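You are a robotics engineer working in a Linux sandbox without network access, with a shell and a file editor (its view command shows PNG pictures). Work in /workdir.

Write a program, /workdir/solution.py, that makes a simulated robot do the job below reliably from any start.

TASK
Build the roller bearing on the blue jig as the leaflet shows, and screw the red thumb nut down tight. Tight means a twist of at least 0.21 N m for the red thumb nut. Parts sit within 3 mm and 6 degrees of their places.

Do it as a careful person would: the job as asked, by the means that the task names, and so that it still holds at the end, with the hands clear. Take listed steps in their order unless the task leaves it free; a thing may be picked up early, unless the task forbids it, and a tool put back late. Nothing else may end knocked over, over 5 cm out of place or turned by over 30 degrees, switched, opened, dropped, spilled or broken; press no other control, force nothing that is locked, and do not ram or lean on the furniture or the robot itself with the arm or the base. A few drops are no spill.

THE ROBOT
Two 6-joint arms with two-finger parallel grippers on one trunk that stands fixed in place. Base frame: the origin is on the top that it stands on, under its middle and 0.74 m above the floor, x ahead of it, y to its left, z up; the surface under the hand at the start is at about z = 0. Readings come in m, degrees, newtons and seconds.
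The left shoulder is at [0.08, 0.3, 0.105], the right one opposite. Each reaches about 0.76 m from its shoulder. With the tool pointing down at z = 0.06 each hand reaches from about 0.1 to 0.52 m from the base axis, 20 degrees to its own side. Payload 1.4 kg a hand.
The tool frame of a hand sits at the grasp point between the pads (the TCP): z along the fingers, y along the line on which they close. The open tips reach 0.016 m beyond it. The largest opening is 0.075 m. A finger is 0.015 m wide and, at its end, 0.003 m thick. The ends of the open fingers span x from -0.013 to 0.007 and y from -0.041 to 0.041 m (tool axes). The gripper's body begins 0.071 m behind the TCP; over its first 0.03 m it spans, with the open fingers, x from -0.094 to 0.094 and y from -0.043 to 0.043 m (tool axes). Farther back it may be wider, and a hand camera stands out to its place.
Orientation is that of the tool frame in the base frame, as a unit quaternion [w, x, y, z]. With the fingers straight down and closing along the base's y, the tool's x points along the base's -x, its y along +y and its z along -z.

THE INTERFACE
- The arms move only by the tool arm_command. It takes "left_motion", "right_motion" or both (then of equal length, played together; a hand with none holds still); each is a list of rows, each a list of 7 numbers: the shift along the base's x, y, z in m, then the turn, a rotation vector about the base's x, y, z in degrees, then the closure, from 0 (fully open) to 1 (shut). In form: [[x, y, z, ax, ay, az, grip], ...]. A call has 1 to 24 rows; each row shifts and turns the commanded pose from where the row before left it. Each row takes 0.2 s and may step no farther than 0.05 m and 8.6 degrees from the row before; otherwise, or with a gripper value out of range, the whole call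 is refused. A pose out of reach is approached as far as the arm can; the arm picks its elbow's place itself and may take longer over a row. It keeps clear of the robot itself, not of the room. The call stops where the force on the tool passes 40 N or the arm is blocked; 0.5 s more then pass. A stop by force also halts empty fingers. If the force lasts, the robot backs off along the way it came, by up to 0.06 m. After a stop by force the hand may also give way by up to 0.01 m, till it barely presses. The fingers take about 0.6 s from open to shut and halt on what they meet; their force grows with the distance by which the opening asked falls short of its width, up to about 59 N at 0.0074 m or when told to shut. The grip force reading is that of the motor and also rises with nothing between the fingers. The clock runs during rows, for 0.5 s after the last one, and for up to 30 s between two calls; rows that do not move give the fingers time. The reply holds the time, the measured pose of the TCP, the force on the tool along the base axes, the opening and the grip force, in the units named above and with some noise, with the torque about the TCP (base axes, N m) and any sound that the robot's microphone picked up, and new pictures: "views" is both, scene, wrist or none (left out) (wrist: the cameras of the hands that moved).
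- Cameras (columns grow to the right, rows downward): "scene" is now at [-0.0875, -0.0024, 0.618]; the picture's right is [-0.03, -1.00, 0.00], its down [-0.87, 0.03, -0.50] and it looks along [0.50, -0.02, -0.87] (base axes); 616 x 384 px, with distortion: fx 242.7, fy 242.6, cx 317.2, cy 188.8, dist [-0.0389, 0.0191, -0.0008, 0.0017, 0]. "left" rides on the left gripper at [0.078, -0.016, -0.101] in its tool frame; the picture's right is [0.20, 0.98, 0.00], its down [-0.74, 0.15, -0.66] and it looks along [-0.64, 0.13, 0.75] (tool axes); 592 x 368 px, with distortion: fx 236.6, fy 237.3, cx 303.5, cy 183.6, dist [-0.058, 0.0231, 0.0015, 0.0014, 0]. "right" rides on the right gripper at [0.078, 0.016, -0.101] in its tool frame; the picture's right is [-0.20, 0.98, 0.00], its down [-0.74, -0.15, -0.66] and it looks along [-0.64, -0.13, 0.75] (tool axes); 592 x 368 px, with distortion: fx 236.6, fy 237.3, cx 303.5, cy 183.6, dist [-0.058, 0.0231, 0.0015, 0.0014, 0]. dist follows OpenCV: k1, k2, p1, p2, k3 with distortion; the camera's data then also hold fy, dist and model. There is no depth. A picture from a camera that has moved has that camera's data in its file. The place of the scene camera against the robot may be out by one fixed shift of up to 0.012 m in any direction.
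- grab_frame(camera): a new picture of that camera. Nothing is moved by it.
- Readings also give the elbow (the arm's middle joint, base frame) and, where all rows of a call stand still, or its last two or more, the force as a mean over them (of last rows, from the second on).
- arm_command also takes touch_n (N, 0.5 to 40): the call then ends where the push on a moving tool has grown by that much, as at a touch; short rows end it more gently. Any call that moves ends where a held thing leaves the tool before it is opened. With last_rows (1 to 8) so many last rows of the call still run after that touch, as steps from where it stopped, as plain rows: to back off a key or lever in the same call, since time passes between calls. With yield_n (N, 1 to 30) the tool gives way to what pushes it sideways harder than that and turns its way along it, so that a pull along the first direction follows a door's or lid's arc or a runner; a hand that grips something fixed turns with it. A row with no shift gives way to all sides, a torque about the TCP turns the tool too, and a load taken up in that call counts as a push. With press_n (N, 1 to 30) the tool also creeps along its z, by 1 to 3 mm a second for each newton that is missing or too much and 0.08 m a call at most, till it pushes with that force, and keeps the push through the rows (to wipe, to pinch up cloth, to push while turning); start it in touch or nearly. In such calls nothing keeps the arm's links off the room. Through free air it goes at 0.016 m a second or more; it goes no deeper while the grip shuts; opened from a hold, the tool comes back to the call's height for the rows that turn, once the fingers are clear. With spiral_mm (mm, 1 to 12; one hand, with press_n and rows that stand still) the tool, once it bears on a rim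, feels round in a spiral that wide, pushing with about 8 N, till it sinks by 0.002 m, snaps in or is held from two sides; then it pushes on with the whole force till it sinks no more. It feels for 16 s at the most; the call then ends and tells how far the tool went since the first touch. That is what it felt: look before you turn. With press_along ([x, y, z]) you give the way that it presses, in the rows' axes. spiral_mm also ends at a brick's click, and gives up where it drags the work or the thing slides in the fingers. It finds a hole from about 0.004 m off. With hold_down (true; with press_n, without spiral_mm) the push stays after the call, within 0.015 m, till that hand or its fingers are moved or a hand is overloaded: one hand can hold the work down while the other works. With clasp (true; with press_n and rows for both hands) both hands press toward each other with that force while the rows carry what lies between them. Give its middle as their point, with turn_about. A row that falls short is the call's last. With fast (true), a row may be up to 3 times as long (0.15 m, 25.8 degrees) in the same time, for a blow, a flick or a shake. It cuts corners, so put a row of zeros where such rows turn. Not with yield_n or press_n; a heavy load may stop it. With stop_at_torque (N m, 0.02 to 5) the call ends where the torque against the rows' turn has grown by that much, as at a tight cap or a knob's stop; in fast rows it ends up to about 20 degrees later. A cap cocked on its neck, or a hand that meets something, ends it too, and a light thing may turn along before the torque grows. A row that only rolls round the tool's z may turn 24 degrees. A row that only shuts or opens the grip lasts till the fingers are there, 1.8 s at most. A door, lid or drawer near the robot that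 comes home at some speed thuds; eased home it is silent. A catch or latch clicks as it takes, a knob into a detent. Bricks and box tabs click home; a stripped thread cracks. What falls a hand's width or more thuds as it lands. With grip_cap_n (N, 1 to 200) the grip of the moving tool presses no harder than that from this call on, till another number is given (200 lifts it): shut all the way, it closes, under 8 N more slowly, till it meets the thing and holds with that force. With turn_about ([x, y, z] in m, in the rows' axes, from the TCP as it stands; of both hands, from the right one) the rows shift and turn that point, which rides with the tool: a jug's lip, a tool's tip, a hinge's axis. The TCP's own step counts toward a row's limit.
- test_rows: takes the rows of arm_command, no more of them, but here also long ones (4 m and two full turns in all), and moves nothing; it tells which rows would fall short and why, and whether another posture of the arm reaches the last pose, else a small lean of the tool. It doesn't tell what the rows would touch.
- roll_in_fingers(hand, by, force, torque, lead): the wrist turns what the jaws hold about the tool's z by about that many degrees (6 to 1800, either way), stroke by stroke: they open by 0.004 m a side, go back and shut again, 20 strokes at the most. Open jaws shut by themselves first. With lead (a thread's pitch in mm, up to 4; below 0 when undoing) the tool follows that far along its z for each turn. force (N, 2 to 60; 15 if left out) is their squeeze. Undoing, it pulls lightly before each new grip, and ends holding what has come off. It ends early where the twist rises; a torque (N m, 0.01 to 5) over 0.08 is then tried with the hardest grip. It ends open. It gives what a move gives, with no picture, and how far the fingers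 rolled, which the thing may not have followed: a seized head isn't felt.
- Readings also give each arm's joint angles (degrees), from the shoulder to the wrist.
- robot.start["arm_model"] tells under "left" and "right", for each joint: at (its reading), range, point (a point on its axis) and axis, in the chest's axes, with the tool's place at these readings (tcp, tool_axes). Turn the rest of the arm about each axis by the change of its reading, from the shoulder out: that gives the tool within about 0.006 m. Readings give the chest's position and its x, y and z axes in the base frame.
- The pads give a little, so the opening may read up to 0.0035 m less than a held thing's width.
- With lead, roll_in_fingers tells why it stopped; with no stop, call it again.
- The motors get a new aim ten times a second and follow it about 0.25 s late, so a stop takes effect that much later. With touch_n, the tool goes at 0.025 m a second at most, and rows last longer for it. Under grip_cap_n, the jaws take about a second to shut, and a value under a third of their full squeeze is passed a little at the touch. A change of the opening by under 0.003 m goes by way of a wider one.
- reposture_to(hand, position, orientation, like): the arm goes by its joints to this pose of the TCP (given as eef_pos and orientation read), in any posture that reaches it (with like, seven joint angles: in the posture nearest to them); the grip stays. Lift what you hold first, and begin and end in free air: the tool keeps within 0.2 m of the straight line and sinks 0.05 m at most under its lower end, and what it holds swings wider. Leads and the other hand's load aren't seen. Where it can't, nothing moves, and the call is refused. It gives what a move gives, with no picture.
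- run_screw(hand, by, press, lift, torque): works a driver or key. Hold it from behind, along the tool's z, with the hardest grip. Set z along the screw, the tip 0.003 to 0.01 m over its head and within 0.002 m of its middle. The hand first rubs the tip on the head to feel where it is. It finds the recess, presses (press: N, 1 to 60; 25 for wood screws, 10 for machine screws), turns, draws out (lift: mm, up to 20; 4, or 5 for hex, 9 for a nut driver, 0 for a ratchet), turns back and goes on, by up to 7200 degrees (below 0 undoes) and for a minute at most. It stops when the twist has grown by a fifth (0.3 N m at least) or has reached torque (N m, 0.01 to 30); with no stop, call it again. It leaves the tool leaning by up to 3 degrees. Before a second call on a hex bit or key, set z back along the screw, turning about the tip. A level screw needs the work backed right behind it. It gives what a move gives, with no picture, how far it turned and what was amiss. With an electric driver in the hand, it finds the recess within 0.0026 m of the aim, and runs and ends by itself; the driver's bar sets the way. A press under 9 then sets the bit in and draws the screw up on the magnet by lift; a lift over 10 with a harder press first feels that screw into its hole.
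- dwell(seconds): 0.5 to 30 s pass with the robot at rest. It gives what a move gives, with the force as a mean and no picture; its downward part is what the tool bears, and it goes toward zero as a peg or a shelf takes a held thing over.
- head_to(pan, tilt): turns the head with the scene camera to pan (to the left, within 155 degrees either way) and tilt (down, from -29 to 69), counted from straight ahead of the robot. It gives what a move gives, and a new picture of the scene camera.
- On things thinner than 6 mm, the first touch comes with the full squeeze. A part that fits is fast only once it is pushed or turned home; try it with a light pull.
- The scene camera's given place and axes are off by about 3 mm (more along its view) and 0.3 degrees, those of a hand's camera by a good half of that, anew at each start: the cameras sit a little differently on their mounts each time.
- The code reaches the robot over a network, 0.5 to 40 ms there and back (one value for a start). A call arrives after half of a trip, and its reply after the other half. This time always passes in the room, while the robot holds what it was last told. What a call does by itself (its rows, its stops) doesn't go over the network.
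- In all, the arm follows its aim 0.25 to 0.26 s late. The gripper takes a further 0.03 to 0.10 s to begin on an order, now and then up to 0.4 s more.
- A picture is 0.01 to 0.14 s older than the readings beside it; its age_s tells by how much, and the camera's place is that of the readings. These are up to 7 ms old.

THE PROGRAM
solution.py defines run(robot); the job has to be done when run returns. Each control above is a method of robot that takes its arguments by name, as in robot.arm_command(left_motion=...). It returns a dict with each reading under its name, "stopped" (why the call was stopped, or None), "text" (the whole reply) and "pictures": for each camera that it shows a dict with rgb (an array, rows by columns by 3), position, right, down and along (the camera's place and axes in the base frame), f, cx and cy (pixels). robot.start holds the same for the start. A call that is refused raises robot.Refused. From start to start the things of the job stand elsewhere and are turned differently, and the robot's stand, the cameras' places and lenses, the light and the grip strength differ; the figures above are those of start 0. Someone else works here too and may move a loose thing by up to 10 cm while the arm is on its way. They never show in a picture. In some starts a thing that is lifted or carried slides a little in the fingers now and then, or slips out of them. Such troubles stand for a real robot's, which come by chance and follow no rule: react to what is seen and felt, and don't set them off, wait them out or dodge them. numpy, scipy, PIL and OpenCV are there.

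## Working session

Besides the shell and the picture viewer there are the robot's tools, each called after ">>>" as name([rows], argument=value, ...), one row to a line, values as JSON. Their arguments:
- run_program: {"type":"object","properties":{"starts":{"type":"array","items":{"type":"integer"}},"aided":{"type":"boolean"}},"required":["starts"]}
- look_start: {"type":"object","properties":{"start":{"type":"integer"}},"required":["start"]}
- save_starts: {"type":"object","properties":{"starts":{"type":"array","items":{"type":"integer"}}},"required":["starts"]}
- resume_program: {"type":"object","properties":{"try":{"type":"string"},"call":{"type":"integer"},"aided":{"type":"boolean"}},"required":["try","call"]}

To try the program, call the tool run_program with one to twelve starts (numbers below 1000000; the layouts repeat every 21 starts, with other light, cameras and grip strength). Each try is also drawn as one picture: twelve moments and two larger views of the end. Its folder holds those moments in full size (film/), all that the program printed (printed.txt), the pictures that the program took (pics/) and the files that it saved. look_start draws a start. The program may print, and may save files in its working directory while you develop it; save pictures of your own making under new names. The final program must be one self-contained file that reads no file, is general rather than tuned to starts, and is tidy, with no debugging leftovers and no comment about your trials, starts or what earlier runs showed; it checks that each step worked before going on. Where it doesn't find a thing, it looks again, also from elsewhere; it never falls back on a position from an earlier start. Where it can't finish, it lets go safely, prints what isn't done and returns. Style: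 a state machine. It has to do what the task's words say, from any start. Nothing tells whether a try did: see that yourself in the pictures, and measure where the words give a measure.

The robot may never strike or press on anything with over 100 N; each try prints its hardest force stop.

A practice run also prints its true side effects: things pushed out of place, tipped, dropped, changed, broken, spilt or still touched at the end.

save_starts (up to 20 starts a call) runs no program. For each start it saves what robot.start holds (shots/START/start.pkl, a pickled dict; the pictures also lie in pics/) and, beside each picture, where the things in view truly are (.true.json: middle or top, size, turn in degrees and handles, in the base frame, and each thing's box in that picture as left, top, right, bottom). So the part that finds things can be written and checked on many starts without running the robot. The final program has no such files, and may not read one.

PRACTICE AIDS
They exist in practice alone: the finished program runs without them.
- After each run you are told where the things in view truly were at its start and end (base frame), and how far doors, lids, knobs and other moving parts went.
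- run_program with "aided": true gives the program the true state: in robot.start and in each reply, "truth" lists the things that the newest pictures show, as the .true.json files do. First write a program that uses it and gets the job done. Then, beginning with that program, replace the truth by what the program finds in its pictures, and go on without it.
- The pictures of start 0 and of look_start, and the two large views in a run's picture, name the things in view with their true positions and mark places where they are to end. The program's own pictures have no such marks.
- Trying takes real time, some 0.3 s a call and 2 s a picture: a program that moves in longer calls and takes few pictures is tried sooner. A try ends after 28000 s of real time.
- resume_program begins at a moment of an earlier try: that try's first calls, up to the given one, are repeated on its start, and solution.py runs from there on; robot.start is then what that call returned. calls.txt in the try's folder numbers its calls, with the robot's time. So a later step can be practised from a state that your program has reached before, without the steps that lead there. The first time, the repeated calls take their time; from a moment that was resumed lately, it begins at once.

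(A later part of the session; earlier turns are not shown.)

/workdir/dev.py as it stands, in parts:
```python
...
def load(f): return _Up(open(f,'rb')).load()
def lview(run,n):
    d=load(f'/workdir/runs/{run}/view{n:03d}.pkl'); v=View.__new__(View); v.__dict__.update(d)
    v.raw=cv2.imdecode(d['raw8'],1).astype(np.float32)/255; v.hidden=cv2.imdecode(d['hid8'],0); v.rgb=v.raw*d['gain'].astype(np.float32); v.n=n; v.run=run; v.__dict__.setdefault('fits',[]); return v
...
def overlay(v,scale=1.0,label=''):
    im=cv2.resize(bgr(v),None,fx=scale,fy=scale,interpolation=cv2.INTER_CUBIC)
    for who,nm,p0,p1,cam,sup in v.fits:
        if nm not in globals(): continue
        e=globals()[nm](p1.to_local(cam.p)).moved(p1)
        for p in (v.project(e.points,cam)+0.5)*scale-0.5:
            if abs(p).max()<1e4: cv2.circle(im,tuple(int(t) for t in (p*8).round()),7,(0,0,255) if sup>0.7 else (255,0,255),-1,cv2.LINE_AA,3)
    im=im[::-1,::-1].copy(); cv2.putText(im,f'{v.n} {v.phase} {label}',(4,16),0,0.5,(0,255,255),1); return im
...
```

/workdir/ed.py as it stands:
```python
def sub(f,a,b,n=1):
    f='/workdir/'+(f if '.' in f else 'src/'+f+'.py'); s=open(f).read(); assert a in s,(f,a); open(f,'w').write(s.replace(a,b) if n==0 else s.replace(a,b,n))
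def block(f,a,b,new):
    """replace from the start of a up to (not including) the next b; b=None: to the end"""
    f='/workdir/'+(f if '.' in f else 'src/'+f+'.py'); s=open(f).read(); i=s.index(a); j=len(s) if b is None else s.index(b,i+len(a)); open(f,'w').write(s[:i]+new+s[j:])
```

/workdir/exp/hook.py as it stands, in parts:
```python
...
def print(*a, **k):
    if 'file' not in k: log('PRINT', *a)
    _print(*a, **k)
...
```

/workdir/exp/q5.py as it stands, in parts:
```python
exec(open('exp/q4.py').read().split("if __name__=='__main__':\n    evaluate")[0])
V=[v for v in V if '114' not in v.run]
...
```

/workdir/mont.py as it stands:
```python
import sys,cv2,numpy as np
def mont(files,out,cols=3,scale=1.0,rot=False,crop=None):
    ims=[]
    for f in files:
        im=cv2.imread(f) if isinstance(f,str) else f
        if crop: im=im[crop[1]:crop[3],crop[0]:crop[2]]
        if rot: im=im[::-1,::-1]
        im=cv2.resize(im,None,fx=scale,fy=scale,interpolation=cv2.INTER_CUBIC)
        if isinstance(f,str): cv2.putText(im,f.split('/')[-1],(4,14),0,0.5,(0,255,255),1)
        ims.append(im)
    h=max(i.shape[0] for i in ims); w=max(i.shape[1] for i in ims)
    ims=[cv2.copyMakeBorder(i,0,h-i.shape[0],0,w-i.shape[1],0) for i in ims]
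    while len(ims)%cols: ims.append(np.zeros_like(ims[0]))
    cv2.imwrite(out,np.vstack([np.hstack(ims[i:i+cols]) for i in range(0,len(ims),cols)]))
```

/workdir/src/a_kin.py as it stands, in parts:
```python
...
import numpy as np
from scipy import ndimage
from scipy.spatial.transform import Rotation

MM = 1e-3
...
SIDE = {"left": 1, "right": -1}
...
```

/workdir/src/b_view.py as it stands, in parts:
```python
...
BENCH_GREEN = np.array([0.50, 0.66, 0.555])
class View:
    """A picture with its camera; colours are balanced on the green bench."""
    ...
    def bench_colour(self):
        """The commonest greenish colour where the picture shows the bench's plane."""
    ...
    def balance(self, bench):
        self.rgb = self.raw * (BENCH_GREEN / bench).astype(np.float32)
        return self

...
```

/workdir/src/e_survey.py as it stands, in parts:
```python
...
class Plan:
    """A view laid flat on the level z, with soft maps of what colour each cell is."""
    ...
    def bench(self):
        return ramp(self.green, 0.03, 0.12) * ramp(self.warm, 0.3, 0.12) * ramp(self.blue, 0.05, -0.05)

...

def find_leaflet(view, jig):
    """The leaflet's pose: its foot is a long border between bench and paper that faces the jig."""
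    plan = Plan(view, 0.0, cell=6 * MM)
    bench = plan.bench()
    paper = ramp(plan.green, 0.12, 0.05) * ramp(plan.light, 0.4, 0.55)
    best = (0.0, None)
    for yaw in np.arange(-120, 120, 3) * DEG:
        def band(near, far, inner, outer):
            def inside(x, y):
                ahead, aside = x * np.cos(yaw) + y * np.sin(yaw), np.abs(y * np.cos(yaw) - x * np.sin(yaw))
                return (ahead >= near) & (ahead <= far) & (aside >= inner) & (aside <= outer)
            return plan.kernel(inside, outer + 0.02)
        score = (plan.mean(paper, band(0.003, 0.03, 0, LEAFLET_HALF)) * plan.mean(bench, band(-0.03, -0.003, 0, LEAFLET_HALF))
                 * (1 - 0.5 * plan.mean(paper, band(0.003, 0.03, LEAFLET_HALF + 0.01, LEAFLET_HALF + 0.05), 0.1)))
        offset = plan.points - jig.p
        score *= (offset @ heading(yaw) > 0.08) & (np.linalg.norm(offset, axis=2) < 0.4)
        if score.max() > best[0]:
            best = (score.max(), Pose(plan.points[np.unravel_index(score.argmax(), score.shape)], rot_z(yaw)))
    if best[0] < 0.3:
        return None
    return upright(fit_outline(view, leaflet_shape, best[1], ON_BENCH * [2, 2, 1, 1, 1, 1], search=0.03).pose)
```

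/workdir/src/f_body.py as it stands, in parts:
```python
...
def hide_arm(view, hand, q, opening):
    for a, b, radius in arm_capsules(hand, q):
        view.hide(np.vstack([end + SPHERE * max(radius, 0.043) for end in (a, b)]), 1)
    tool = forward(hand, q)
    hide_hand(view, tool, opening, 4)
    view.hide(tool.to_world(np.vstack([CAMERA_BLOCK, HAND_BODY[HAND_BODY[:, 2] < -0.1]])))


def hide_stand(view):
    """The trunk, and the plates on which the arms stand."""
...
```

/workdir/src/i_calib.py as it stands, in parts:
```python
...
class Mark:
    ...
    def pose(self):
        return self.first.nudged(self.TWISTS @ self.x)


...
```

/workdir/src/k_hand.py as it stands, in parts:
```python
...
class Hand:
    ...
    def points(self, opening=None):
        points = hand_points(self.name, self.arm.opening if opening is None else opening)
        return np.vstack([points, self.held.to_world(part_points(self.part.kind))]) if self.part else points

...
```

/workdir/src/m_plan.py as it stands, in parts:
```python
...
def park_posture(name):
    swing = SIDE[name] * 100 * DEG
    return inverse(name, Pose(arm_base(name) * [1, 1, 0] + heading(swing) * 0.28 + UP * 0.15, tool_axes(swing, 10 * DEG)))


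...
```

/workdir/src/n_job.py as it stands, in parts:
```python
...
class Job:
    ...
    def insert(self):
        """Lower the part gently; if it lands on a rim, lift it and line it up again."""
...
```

```bash
cd /workdir && cat > exp/q8.py <<'E'
import sys; sys.path.insert(0,'/workdir')
from dev import *
run=sys.argv[1]; ims=[]
for n in map(int,sys.argv[2:]):
    v=lview(run,n); im=overlay(v); ims.append(im)
    T=[t for t in (v.truth or {}).get('things',[]) if 'ring' in t['name']] if isinstance(v.truth,dict) else [t for t in (v.truth or []) if 'ring' in t['name']]
    print(n,v.phase,'cam',v.pose.p*1e3,[(t['name'],t['centre']) for t in T])
mont(ims,'v/a.png',3)
E
python3 exp/q8.py 038_start113 16 20 21 29 32 33 36 37 38; grep -v "fit sight" runs/038_start113/trace.txt | cut -c1-250 | sed -n 135,190p
```

```text
16 draw_near cam [663.854  -52.3523 160.9894] [('bearing roller', [0.573, -0.084, 0.013]), ('bearing roller', [0.359, -0.223, 0.013]), ('bearing roller', [0.528, 0.066, 0.013]), ('bearing roller', [0.084, -0.027, 0.013]), ('bearing roller', [0.213, 0.132, 0.013]), ('bearing roller', [0.465, 0.163, 0.013]), ('bearing roller', [0.315, -0.24, 0.013]), ('bearing roller', [0.34, -0.183, 0.013]), ('bearing roller', [0.375, -0.161, 0.013]), ('bearing roller', [0.168, -0.229, 0.013]), ('bearing roller', [0.214, -0.253, 0.013]), ('bearing roller', [0.472, -0.2, 0.013]), ('ribbed inner ring', [0.626, 0.06, 0.016]), ('wide outer ring', [0.802, -0.09, 0.018]), ('thin angle ring', [0.748, 0.12, 0.007])]
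20 draw_near cam [533.185  -74.2581 211.2732] [('bearing roller', [0.573, -0.084, 0.013]), ('bearing roller', [0.359, -0.223, 0.013]), ('bearing roller', [0.528, 0.066, 0.013]), ('bearing roller', [0.084, -0.027, 0.013]), ('bearing roller', [0.213, 0.132, 0.013]), ('bearing roller', [0.465, 0.163, 0.013]), ('bearing roller', [0.315, -0.24, 0.013]), ('bearing roller', [0.34, -0.183, 0.013]), ('bearing roller', [0.375, -0.161, 0.013]), ('bearing roller', [0.168, -0.229, 0.013]), ('bearing roller', [0.214, -0.253, 0.013]), ('bearing roller', [0.472, -0.2, 0.013]), ('ribbed inner ring', [0.626, 0.06, 0.016]), ('wide outer ring', [0.77, -0.095, 0.018]), ('thin angle ring', [0.748, 0.12, 0.007])]
21 draw_near cam [660.745  -42.3776 158.7568] [('bearing roller', [0.573, -0.084, 0.013]), ('bearing roller', [0.359, -0.223, 0.013]), ('bearing roller', [0.528, 0.066, 0.013]), ('bearing roller', [0.084, -0.027, 0.013]), ('bearing roller', [0.213, 0.132, 0.013]), ('bearing roller', [0.465, 0.163, 0.013]), ('bearing roller', [0.315, -0.24, 0.013]), ('bearing roller', [0.34, -0.183, 0.013]), ('bearing roller', [0.375, -0.161, 0.013]), ('bearing roller', [0.168, -0.229, 0.013]), ('bearing roller', [0.214, -0.253, 0.013]), ('bearing roller', [0.472, -0.2, 0.013]), ('ribbed inner ring', [0.626, 0.06, 0.016]), ('wide outer ring', [0.77, -0.095, 0.018]), ('thin angle ring', [0.748, 0.12, 0.007])]
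29 draw_near cam [658.976  -10.6814 176.3738] [('bearing roller', [0.573, -0.084, 0.013]), ('bearing roller', [0.359, -0.223, 0.013]), ('bearing roller', [0.528, 0.066, 0.013]), ('bearing roller', [0.084, -0.027, 0.013]), ('bearing roller', [0.213, 0.132, 0.013]), ('bearing roller', [0.465, 0.163, 0.013]), ('bearing roller', [0.315, -0.24, 0.013]), ('bearing roller', [0.34, -0.183, 0.013]), ('bearing roller', [0.375, -0.161, 0.013]), ('bearing roller', [0.168, -0.229, 0.013]), ('bearing roller', [0.214, -0.253, 0.013]), ('bearing roller', [0.472, -0.2, 0.013]), ('ribbed inner ring', [0.626, 0.06, 0.016]), ('wide outer ring', [0.77, -0.095, 0.018]), ('thin angle ring', [0.748, 0.12, 0.007])]
32 recover cam [664.0999 -15.3529 187.1038] [('bearing roller', [0.573, -0.084, 0.013]), ('bearing roller', [0.359, -0.223, 0.013]), ('bearing roller', [0.528, 0.066, 0.013]), ('bearing roller', [0.084, -0.027, 0.013]), ('bearing roller', [0.213, 0.132, 0.013]), ('bearing roller', [0.465, 0.163, 0.013]), ('bearing roller', [0.315, -0.24, 0.013]), ('bearing roller', [0.34, -0.183, 0.013]), ('bearing roller', [0.375, -0.161, 0.013]), ('bearing roller', [0.168, -0.229, 0.013]), ('bearing roller', [0.214, -0.253, 0.013]), ('bearing roller', [0.472, -0.2, 0.013]), ('ribbed inner ring', [0.626, 0.06, 0.016]), ('wide outer ring', [0.77, -0.095, 0.018]), ('thin angle ring', [0.748, 0.12, 0.007])]
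33 draw_near cam [644.9556 -46.8051 169.6439] [('bearing roller', [0.573, -0.084, 0.013]), ('bearing roller', [0.359, -0.223, 0.013]), ('bearing roller', [0.528, 0.066, 0.013]), ('bearing roller', [0.084, -0.027, 0.013]), ('bearing roller', [0.213, 0.132, 0.013]), ('bearing roller', [0.465, 0.163, 0.013]), ('bearing roller', [0.315, -0.24, 0.013]), ('bearing roller', [0.34, -0.183, 0.013]), ('bearing roller', [0.375, -0.161, 0.013]), ('bearing roller', [0.168, -0.229, 0.013]), ('bearing roller', [0.214, -0.253, 0.013]), ('bearing roller', [0.472, -0.2, 0.013]), ('ribbed inner ring', [0.626, 0.06, 0.016]), ('wide outer ring', [0.77, -0.095, 0.018]), ('thin angle ring', [0.748, 0.12, 0.007])]
36 draw_near cam [539.5378 -71.3472 208.6733] [('bearing roller', [0.573, -0.084, 0.013]), ('bearing roller', [0.359, -0.223, 0.013]), ('bearing roller', [0.528, 0.066, 0.013]), ('bearing roller', [0.084, -0.027, 0.013]), ('bearing roller', [0.213, 0.132, 0.013]), ('bearing roller', [0.465, 0.163, 0.013]), ('bearing roller', [0.315, -0.24, 0.013]), ('bearing roller', [0.34, -0.183, 0.013]), ('bearing roller', [0.375, -0.161, 0.013]), ('bearing roller', [0.168, -0.229, 0.013]), ('bearing roller', [0.214, -0.253, 0.013]), ('bearing roller', [0.472, -0.2, 0.013]), ('ribbed inner ring', [0.626, 0.06, 0.016]), ('wide outer ring', [0.636, -0.127, 0.018]), ('thin angle ring', [0.748, 0.12, 0.007])]
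37 draw_near cam [644.0714 -44.374  149.0549] [('bearing roller', [0.573, -0.084, 0.013]), ('bearing roller', [0.359, -0.223, 0.013]), ('bearing roller', [0.528, 0.066, 0.013]), ('bearing roller', [0.084, -0.027, 0.013]), ('bearing roller', [0.213, 0.132, 0.013]), ('bearing roller', [0.465, 0.163, 0.013]), ('bearing roller', [0.315, -0.24, 0.013]), ('bearing roller', [0.34, -0.183, 0.013]), ('bearing roller', [0.375, -0.161, 0.013]), ('bearing roller', [0.168, -0.229, 0.013]), ('bearing roller', [0.214, -0.253, 0.013]), ('bearing roller', [0.472, -0.2, 0.013]), ('ribbed inner ring', [0.626, 0.06, 0.016]), ('wide outer ring', [0.636, -0.127, 0.018]), ('thin angle ring', [0.748, 0.12, 0.007])]
38 draw_near cam [641.8706 -43.4149 177.5143] [('bearing roller', [0.573, -0.084, 0.013]), ('bearing roller', [0.359, -0.223, 0.013]), ('bearing roller', [0.528, 0.066, 0.013]), ('bearing roller', [0.084, -0.027, 0.013]), ('bearing roller', [0.213, 0.132, 0.013]), ('bearing roller', [0.465, 0.163, 0.013]), ('bearing roller', [0.315, -0.24, 0.013]), ('bearing roller', [0.34, -0.183, 0.013]), ('bearing roller', [0.375, -0.161, 0.013]), ('bearing roller', [0.168, -0.229, 0.013]), ('bearing roller', [0.214, -0.253, 0.013]), ('bearing roller', [0.472, -0.2, 0.013]), ('ribbed inner ring', [0.626, 0.06, 0.016]), ('wide outer ring', [0.636, -0.127, 0.018]), ('thin angle ring', [0.748, 0.12, 0.007])]
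[ 42  204.7]       miss [ 0.33 -0.09  0.32  0.09 -0.1   0.47] mm [-2.43  1.5  -0.69]
[ 42  204.7]       look bias [-0.41 -0.37  0.76] [-0.02  0.02 -0.02]
[ 42  204.7] == choose 14
[ 42  204.7]    built [('inn', array([0., 0.]), 0.0), ('cag', array([0., 0.]), 0.0)] jig [470.88 -69.34   0.  ] 0.0
[ 42  204.7]    move ('right', 'outer ring', array([ 636.35, -127.03,    0.  ]), 'pitch 40', 'cost 1.29', 'q', array([ 17.21,  44.71, -33.26,  41.13,  17.29, -22.98]), 'direct', False) cpu 2.7
[ 42  204.7] == approach 14
[ 43  211.4]     arm_command right 14 p [ 592.4 -100.7   81.4] w 25.7 F [-2.0, -0.9, -0.9] T 0.01 7.5s
[ 43  211.4]       miss [ 0.19  0.42  0.43  0.25 -0.21 -0.22] mm [-2.76  0.28 -7.28]
[ 43  211.4]       look bias [ 0.04 -0.82  0.37] [-0.03 -0.   -0.09]
[ 43  211.4] == grasp 14
[ 44  214.9]     arm_command right 12 p [595.5 -98.7  36.9] w 25.7 F [0.1, 0.1, 0.0] T -0.03 3.3s
[ 44  214.9]       miss [-0.05  0.1   0.21 -0.27  0.03  0.32] mm [-0.06 -0.24 -1.71]
[ 44  214.9]       swung [-0.23 -0.03  0.06] part-goal [-0.29 -0.31 -2.34] q [ 17.22  45.16 -21.72  28.3   17.41 -22.49]
[ 45  216.1]     arm_command right 3 p [595.6 -98.5  37.4] w 25.7 F [1.4, -0.2, 0.2] T 0.0 1.3s
[ 46  217.2]     arm_command right 3 p [595.7 -98.3  37.6] w 25.7 F [2.5, 0.1, -1.0] T -0.02 2.3s
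[ 47  218.4]     arm_command right 3 p [595.7 -98.3  37.6] w 25.7 F [0.8, 0.5, 0.0] T -0.02 1.3s
[ 48  219.5]     arm_command right 3 p [595.7 -98.3  37.7] w 25.7 F [1.6, 0.1, 0.9] T 0.01 1.2s
[ 49  220.6]     arm_command right 3 p [595.5 -97.8  37.8] w 25.7 F [1.7, 0.9, 0.7] T 0.04 1.2s
[ 50  221.8]     arm_command right 3 p [595.5 -97.9  37.8] w 25.7 F [2.8, 1.1, 0.5] T -0.01 1.2s
[ 51  222.9]     arm_command right 3 p [595.2 -97.3  38.2] w 25.7 F [1.6, -0.1, 0.5] T 0.01 1.1s
[ 52  224.1]     arm_command right 3 p [595.5 -98.2  39.1] w 25.7 F [1.4, 0.6, 1.0] T 0.01 1.2s
[ 52  224.1]       trim miss [ 0.08 -0.   -0.06]
[ 53  225.0]     arm_command right 1 p [596.1 -98.3  39.5] w 5.9 F [1.0, 0.7, 0.3] T -0.1 2.9s
[ 53  225.0]       look bias [ 0.01 -0.98 -0.41] [ 0.02  0.12 -0.18]
[ 53  225.0]       fit measure_held filled_cage sup 0.76 n 60 d [-0.38 -1.76  1.18] [-0.17 -0.4  -0.05]
[ 53  225.0]       fit measure_held filled_cage sup 0.84 n 67 d [-1.66 -3.18  1.47] [ 0.11 -0.24 -0.03]
[ 53  225.0]       fit measure_held filled_cage sup 0.89 n 71 d [-3.04 -3.9  -0.78] [-0.04  0.36 -0.04]
[ 53  225.0]       fit measure_held filled_cage sup 0.80 n 65 d [ 1.3  -2.06  1.99] [ 0.17  0.04 -0.01]
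[ 53  225.0]       fit measure_held filled_cage sup 0.23 n 19 d [ 0.48  1.72 -0.56] [-0.03  0.02  0.01]
[ 53  225.0]       fit measure_held filled_cage sup 0.17 n 14 d [ 1.53  0.62 -0.17] [0.01 0.02 0.01]
[ 53  225.0]       held True [ 16.1  -47.93  29.54] [-37.15   0.09 -43.62] vs plan [ 1.21 -0.77 -5.62]
[ 53  225.0] == set_down 14
[ 54  231.5]     arm_command right 24 p [ 559.1 -126.4  297.7] w 0.0 F [-0.7, 0.1, -1.3] T -0.05 STOP stopped in row 11 (right hand): the held thing left the tool; the commanded pose is now the measured one 9.8s
[ 54  231.5] PRINT Setback: the right arm stopped: stopped in row 11 (right hand): the held thing left the tool; the commanded pose is now the measured one
[ 54  231.5] == recover 14
[ 55  232.3]     reposture_to right 0 p [ 562.4 -124.6  281.7] w 0.0 F [3.1, 0.7, 1.7] T -0.01 1.5s
[ 56  234.1]     arm_command right 5 p [ 560.3 -125.2  292.4] w 26.0 F [1.0, 0.6, 1.1] T 0.03 3.2s
[ 56  234.1]       miss [-0.01  0.62  0.14  0.19  0.15 -0.12] mm [ 1.28  0.61 -7.14]
[ 56  234.1]       look bias [0. 0. 0.] [-0. -0.  0.]
[ 56  234.1] == choose 14
[ 56  234.1]    built [('inn', array([0., 0.]), 0.0), ('cag', array([0., 0.]), 0.0)] jig [470.74 -69.22   0.  ] 0.1
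[ 56  234.1]    move None cpu 1.4
[ 56  234.1] == search 14
[ 57  239.2]     arm_command right 14 p [327.1  22.3  90. ] w 75.1 F [1.7, 0.7, 0.8] T 0.05 6.1s
[ 57  239.2]       miss [ 0.08  0.13  0.44 -0.15  0.04 -0.19] mm [-1.24 -0.45 -2.7 ]
[ 57  239.2]       look bias [-0.44  0.39 -0.11] [0.03 0.05 0.09]
[ 57  239.2] == choose 14
[ 57  239.2]    built [('inn', array([0., 0.]), 0.0), ('cag', array([0., 0.]), 0.0)] jig [470.76 -69.29   0.  ] 0.1
[ 57  239.2]    move None cpu 1.1
[ 57  239.2] == search 14
[ 58  243.8]     arm_command right 11 p [ 361.1 -230.    88.7] w 75.1 F [0.0, 0.1, -0.3] T -0.01 5.6s
[ 58  243.8]       miss [ 0.12  0.27  0.25 -0.19 -0.16  0.39] mm [-0.66  0.19 -2.32]
[ 58  243.8]       look bias [ 0.04 -0.15 -0.16] [-0.03  0.02 -0.01]
[ 58  243.8] == choose 14
[ 58  243.8]    built [('inn', array([0., 0.]), 0.0), ('cag', array([0., 0.]), 0.0)] jig [470.92 -69.23   0.  ] 0.1
[ 58  243.8]    move None cpu 1.1
```

View /workdir/v/a.png

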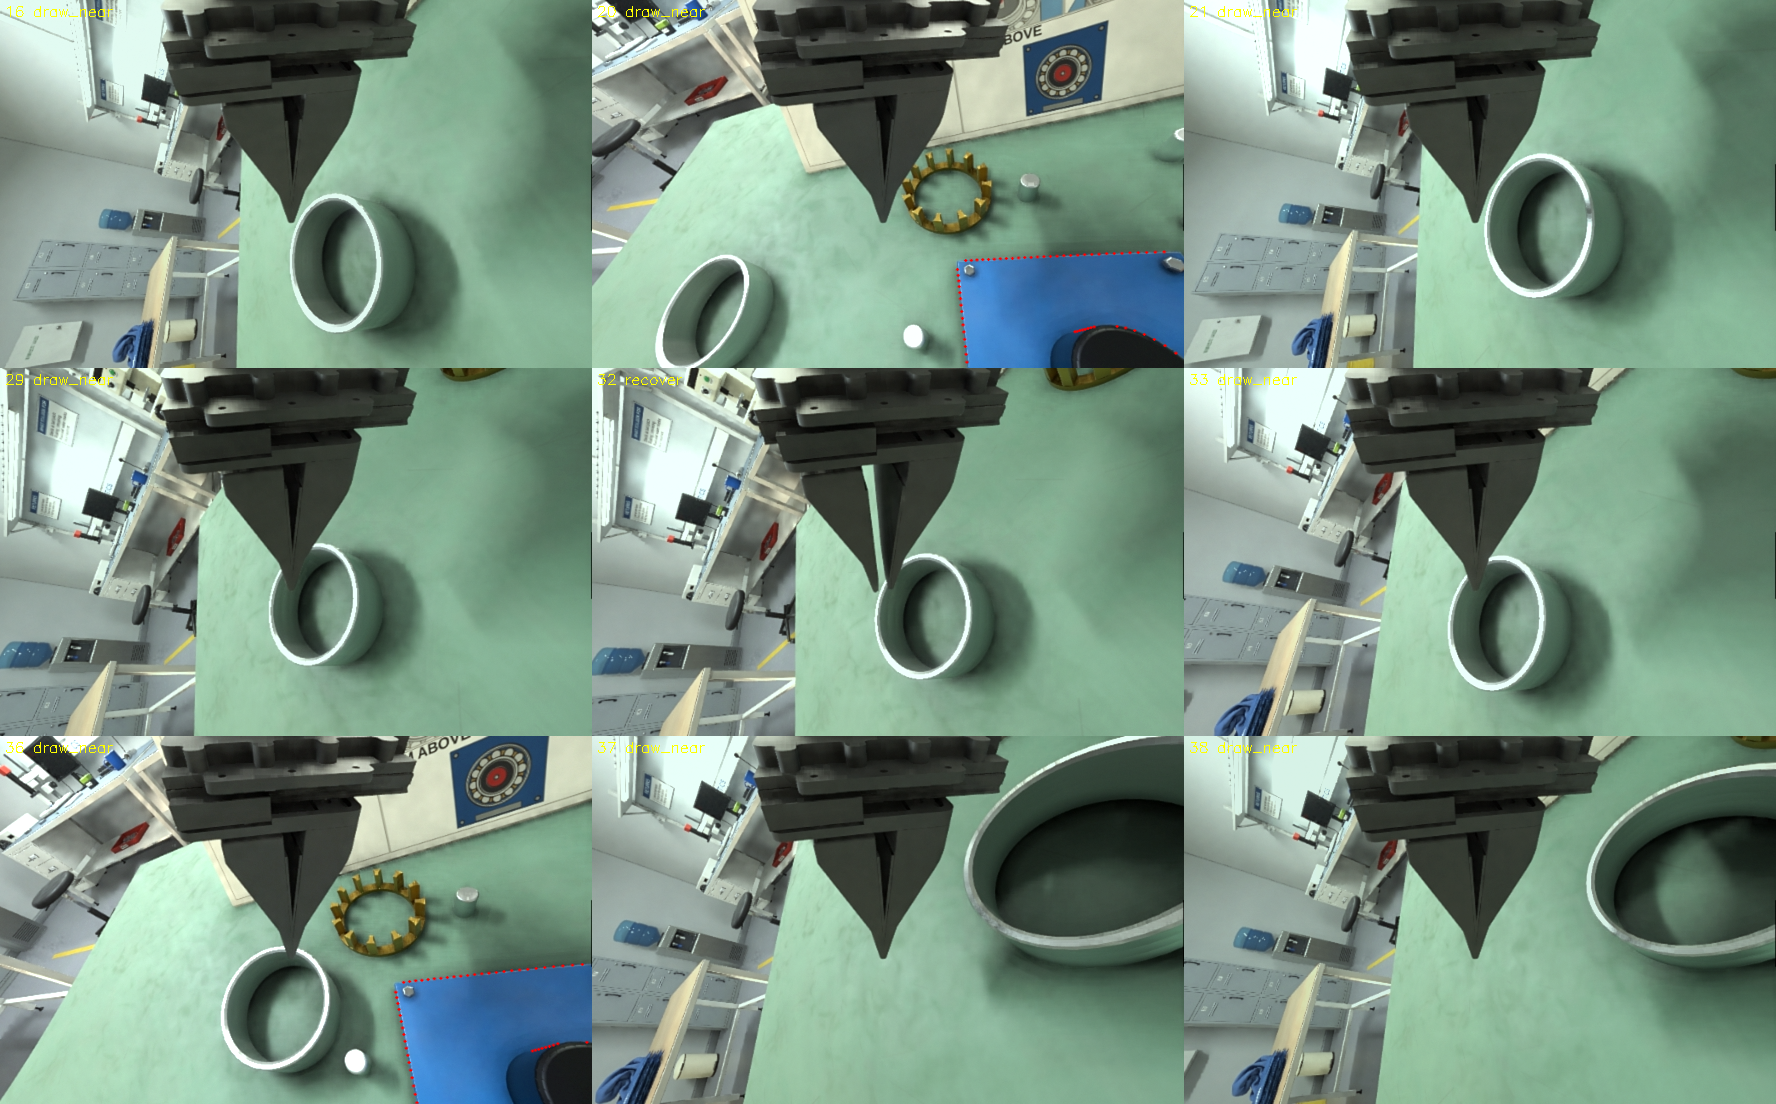

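```bash
cd /workdir && ls runs | tail -50 | tr '\n' ' '; ls runs/038_start113/pics | head -20; cat runs/038_start113/pics/003_scene.json 2>/dev/null | head -30; du -sh runs; df -h . | tail -1; cat src/f_body.py
```

```text
013_start9 014_start9 015_start1 016_start1 017_start1 018_start1 019_start1 020_start1 021_start1 022_start1 023_start1 024_start1 025_start1 026_start1 027_start105 027_start109 028_start109 029_start105 030_start107 030_start108 031_start3 032_start126 032_start129 033_start3 034_start110 034_start111 034_start112 034_start115 035_start112 035_start116 035_start117 035_start118 035_start119 035_start129 036_start112 036_start3 037_start106 037_start109 037_start112 037_start114 037_start117 037_start120 037_start121 037_start122 037_start123 037_start124 037_start125 037_start129 038_start113 038_start8 000_left.json
000_left.png
000_right.json
000_right.png
000_scene.json
000_scene.png
009_scene.json
009_scene.png
010_scene.json
010_scene.png
011_scene.json
011_scene.png
014_right.json
014_right.png
015_right.json
015_right.png
017_right.json
017_right.png
018_right.json
018_right.png
24G	runs
/dev/vda        252G   26G   56G  31% /


# --------------------------------------------------------------------------
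# The robot's own body
# --------------------------------------------------------------------------

TRUNK_FOOT, TRUNK_RADIUS = 0.054, 0.026
TRUNK_AXIS = np.array([(0.005, 0.0, 0.08), (-0.13, 0.0, 0.45)])
MOUNT_HALF, MOUNT_TOP = np.array([0.035, 0.101]), 0.058   # the block that each arm stands on
CAMERA_BLOCK = block((0.05, 0.1), (-0.035, 0.035), (-0.135, -0.085))
SPHERE = unit(np.array([(a, b, c) for a in (-1, 0, 1) for b in (-1, 0, 1) for c in (-1, 0, 1) if a or b or c], float))


def arm_capsules(hand, q):
    """The links from the bench to the hand as (end, end, radius)."""
    tool, (shoulder, elbow, wrist, swivel) = arm_chain(hand, q)
    along = (elbow - shoulder) / UPPER_ARM
    bulge = rot_z(q[0]) @ rot_y(q[1] + q[2]) @ (UP * FOREARM[2])
    return [(shoulder - along * 0.012, shoulder + along * 0.044, 0.041), (shoulder, elbow, 0.033), (elbow, elbow + bulge, 0.056),
            (elbow + bulge, wrist, 0.04), (wrist, swivel, 0.046), (swivel, swivel + tool.R[:, 2] * 0.06, 0.04)]


def hide_hand(view, tool, opening, margin=2):
    for corners in finger_blocks(opening) + [HAND_BODY]:
        view.hide(tool.to_world(corners), margin)


def hide_arm(view, hand, q, opening):
    for a, b, radius in arm_capsules(hand, q):
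        view.hide(np.vstack([end + SPHERE * max(radius, 0.043) for end in (a, b)]), 1)
    tool = forward(hand, q)
    hide_hand(view, tool, opening, 4)
    view.hide(tool.to_world(np.vstack([CAMERA_BLOCK, HAND_BODY[HAND_BODY[:, 2] < -0.1]])))


def hide_stand(view):
    """The trunk, and the plates on which the arms stand."""
    view.hide(SPHERE * [0.062, 0.062, 0.02] + UP * 0.02)
    view.hide(np.vstack([SPHERE * 0.03 + end for end in TRUNK_AXIS]))
    for hand in SIDE:
        foot = arm_base(hand) * [1, 1, 0]
        view.hide(block((-0.04, 0.04), (-0.103, 0.103), (0, 0.005)) + foot, 1)
        view.hide(np.vstack([SPHERE * [0.05, 0.05, 0.02] + foot + UP * level for level in (0.02, 0.1)]), 1)
```

```bash
cd /workdir && cat > exp/q9.py <<'E'
import sys; sys.path.insert(0,'/workdir')
from dev import *
import os
def scenes(run):
    out=[]
    for f in sorted(glob.glob(f'runs/{run}/pics/*_scene.json'))[1:4]:
        j=json.load(open(f)); j['rgb']=cv2.imread(f[:-4]+'png')[...,::-1]
        v=View(j); c=v.bench_colour(); v.balance(BENCH_GREEN if c is None else c); hide_stand(v)
        for h in SIDE: hide_arm(v,h,park_posture(h),0.075)
        out.append(v)
    return out
def top(views):
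    plans=[Plan(v,0.0,cell=0.01) for v in views]
    green=np.max([p.bench()*p.seen for p in plans],0)>0.5
    green=ndimage.binary_opening(green,np.ones((3,3)))
    lab,n=ndimage.label(green); size=np.bincount(lab.ravel()); size[0]=0
    big=lab==size.argmax()
    return plans,green,big
if __name__=='__main__':
  ims=[]
  for run in sys.argv[1:]:
    vs=scenes(run); plans,green,big=top(vs)
    rgb=np.zeros_like(plans[0].rgb)
    for p in plans[::-1]: rgb[p.seen]=p.rgb[p.seen]
    im=np.clip(rgb[...,::-1]*255,0,255).astype(np.uint8); im=cv2.resize(im,None,fx=3,fy=3,interpolation=cv2.INTER_NEAREST)
    for m,c in ((green,(0,255,255)),(big,(0,0,255))):
        cs,_=cv2.findContours(cv2.resize(m.astype(np.uint8),None,fx=3,fy=3,interpolation=cv2.INTER_NEAREST),cv2.RETR_LIST,cv2.CHAIN_APPROX_SIMPLE); cv2.drawContours(im,cs,-1,c,1)
    hull=cv2.convexHull(np.argwhere(big)[:,::-1]*3+1); cv2.polylines(im,[hull],True,(255,0,255),1)
    im=im[::-1,::-1].copy(); cv2.putText(im,run+' L%d'%(int(run.split('start')[1])%21),(4,16),0,0.5,(0,255,255),1); ims.append(im)
  mont(ims,'v/a.png',4)
E
python3 exp/q9.py 029_start105 037_start106 030_start107 030_start108 037_start109 034_start110 034_start111 037_start112 038_start113 037_start114 034_start115 035_start116 037_start117 035_start118 035_start119 037_start120 037_start121 037_start122 037_start123 037_start124
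```

```text
(no output)
```

View /workdir/v/a.png

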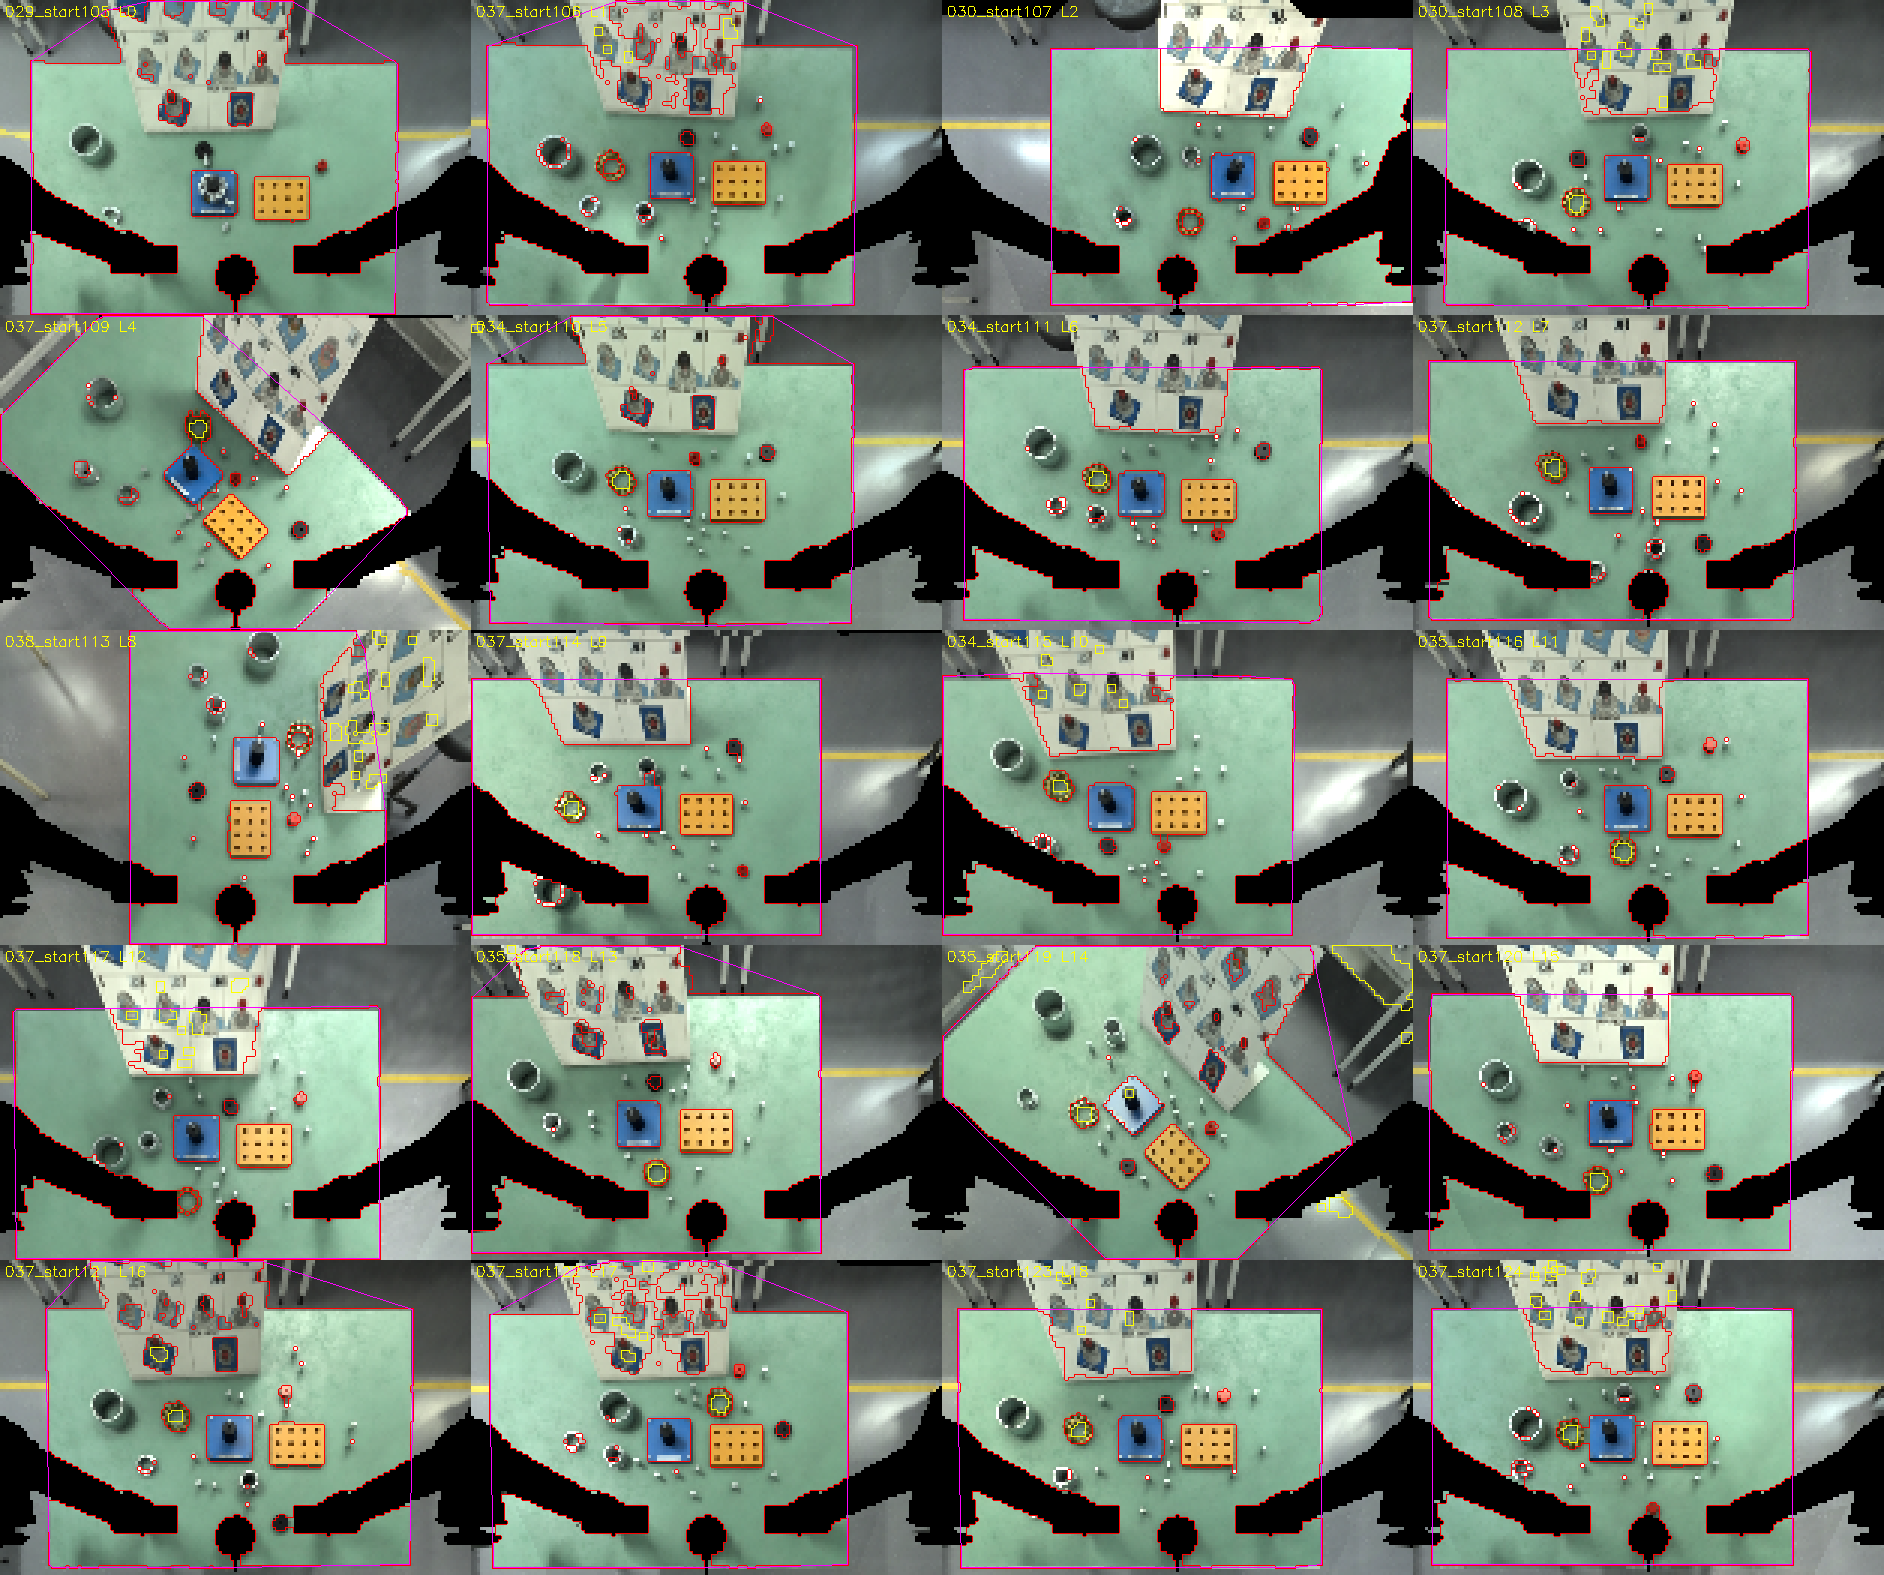

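```bash
cd /workdir && head -30 src/a_kin.py && cat > exp/e56.py <<'E'
from ed import *
sub('a_kin','from scipy import ndimage\n','from scipy import ndimage\nfrom scipy.spatial import ConvexHull\n')
sub('e_survey','''def find_leaflet(view, jig):''','''def find_borders(views):
    """The lines that bound the bench's green top, as rows (a, b, c) with a x + b y + c < 0 inside; None if it is not seen."""
    plans = [Plan(view, 0.0, cell=0.01) for view in views]
    green = np.any([plan.seen & (plan.bench() > 0.5) & (plan.green > 0.14) for plan in plans], axis=0)
    patches, count = ndimage.label(ndimage.binary_opening(green, np.ones((3, 3))))
    if not count:
        return None
    return ConvexHull(plans[0].points[patches == 1 + np.bincount(patches.ravel())[1:].argmax()][:, :2]).equations


def find_leaflet(view, jig):''')
E
python3 -c "exec(open('exp/e56.py').read())"
cat > exp/q10.py <<'E'
import sys; sys.path.insert(0,'/workdir')
exec(open('exp/q9.py').read().split("if __name__")[0])
ims=[]
for run in sys.argv[1:]:
    vs=scenes(run); eq=find_borders(vs); plans=[Plan(v,0.0,cell=0.01) for v in vs]
    rgb=np.zeros_like(plans[0].rgb)
    for p in plans[::-1]: rgb[p.seen]=p.rgb[p.seen]
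    ins=(plans[0].points[...,:2]@eq[:,:2].T+eq[:,2]).max(-1)<0
    im=np.clip(rgb[...,::-1]*255,0,255).astype(np.uint8); im=cv2.resize(im,None,fx=2,fy=2,interpolation=cv2.INTER_NEAREST)
    cs,_=cv2.findContours(cv2.resize(ins.astype(np.uint8),None,fx=2,fy=2,interpolation=cv2.INTER_NEAREST),cv2.RETR_LIST,cv2.CHAIN_APPROX_SIMPLE); cv2.drawContours(im,cs,-1,(0,0,255),1)
    im=im[::-1,::-1].copy(); L=int(run.split('start')[1])%21; cv2.putText(im,run+' L%d'%L,(4,16),0,0.5,(0,255,255),1); ims.append(im)
    pickle.dump(eq,open(f'shots/{L}/borders.pkl','wb'))
mont(ims,'v/a.png',5)
E
python3 exp/q10.py 029_start105 037_start106 030_start107 030_start108 037_start109 034_start110 034_start111 037_start112 038_start113 037_start114 034_start115 035_start116 037_start117 035_start118 035_start119 037_start120 037_start121 037_start122 037_start123 037_start124 037_start125 038_start8 037_start129 032_start126 036_start3
```

```text
"""Build the roller bearing on the blue jig and screw the red thumb nut tight.

The head camera finds the parts; the hand cameras measure each of them, the
part in the fingers and the jig from close by.  The job is a state machine
(class Job).  Lengths are in m and angles in radians unless a name says else.
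"""
from dataclasses import dataclass
from functools import partial
from itertools import islice, product

import cv2
import numpy as np
from scipy import ndimage
from scipy.spatial.transform import Rotation

MM = 1e-3
DEG = np.pi / 180
UP = np.array([0.0, 0.0, 1.0])

# --------------------------------------------------------------------------
# Poses and kinematics
# --------------------------------------------------------------------------


def rot_x(a):
    c, s = np.cos(a), np.sin(a)
    return np.array([[1, 0, 0], [0, c, -s], [0, s, c]])


def rot_y(a):Traceback (most recent call last):
  File "/workdir/exp/q10.py", line 5, in <module>
    vs=scenes(run); eq=find_borders(vs); plans=[Plan(v,0.0,cell=0.01) for v in vs]
                       ~~~~~~~~~~~~^^^^
  File "<string>", line 773, in find_borders
    tmp = binary_erosion(input, structure, iterations, mask, None,
                         border_value, origin, brute_force, axes=axes)
    return _binary_erosion(input, structure, iterations, mask,
                           output, border_value, origin, 0, brute_force, axes)
    raise RuntimeError('structure and input must have same dimensionality')
RuntimeError: structure and input must have same dimensionality
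```

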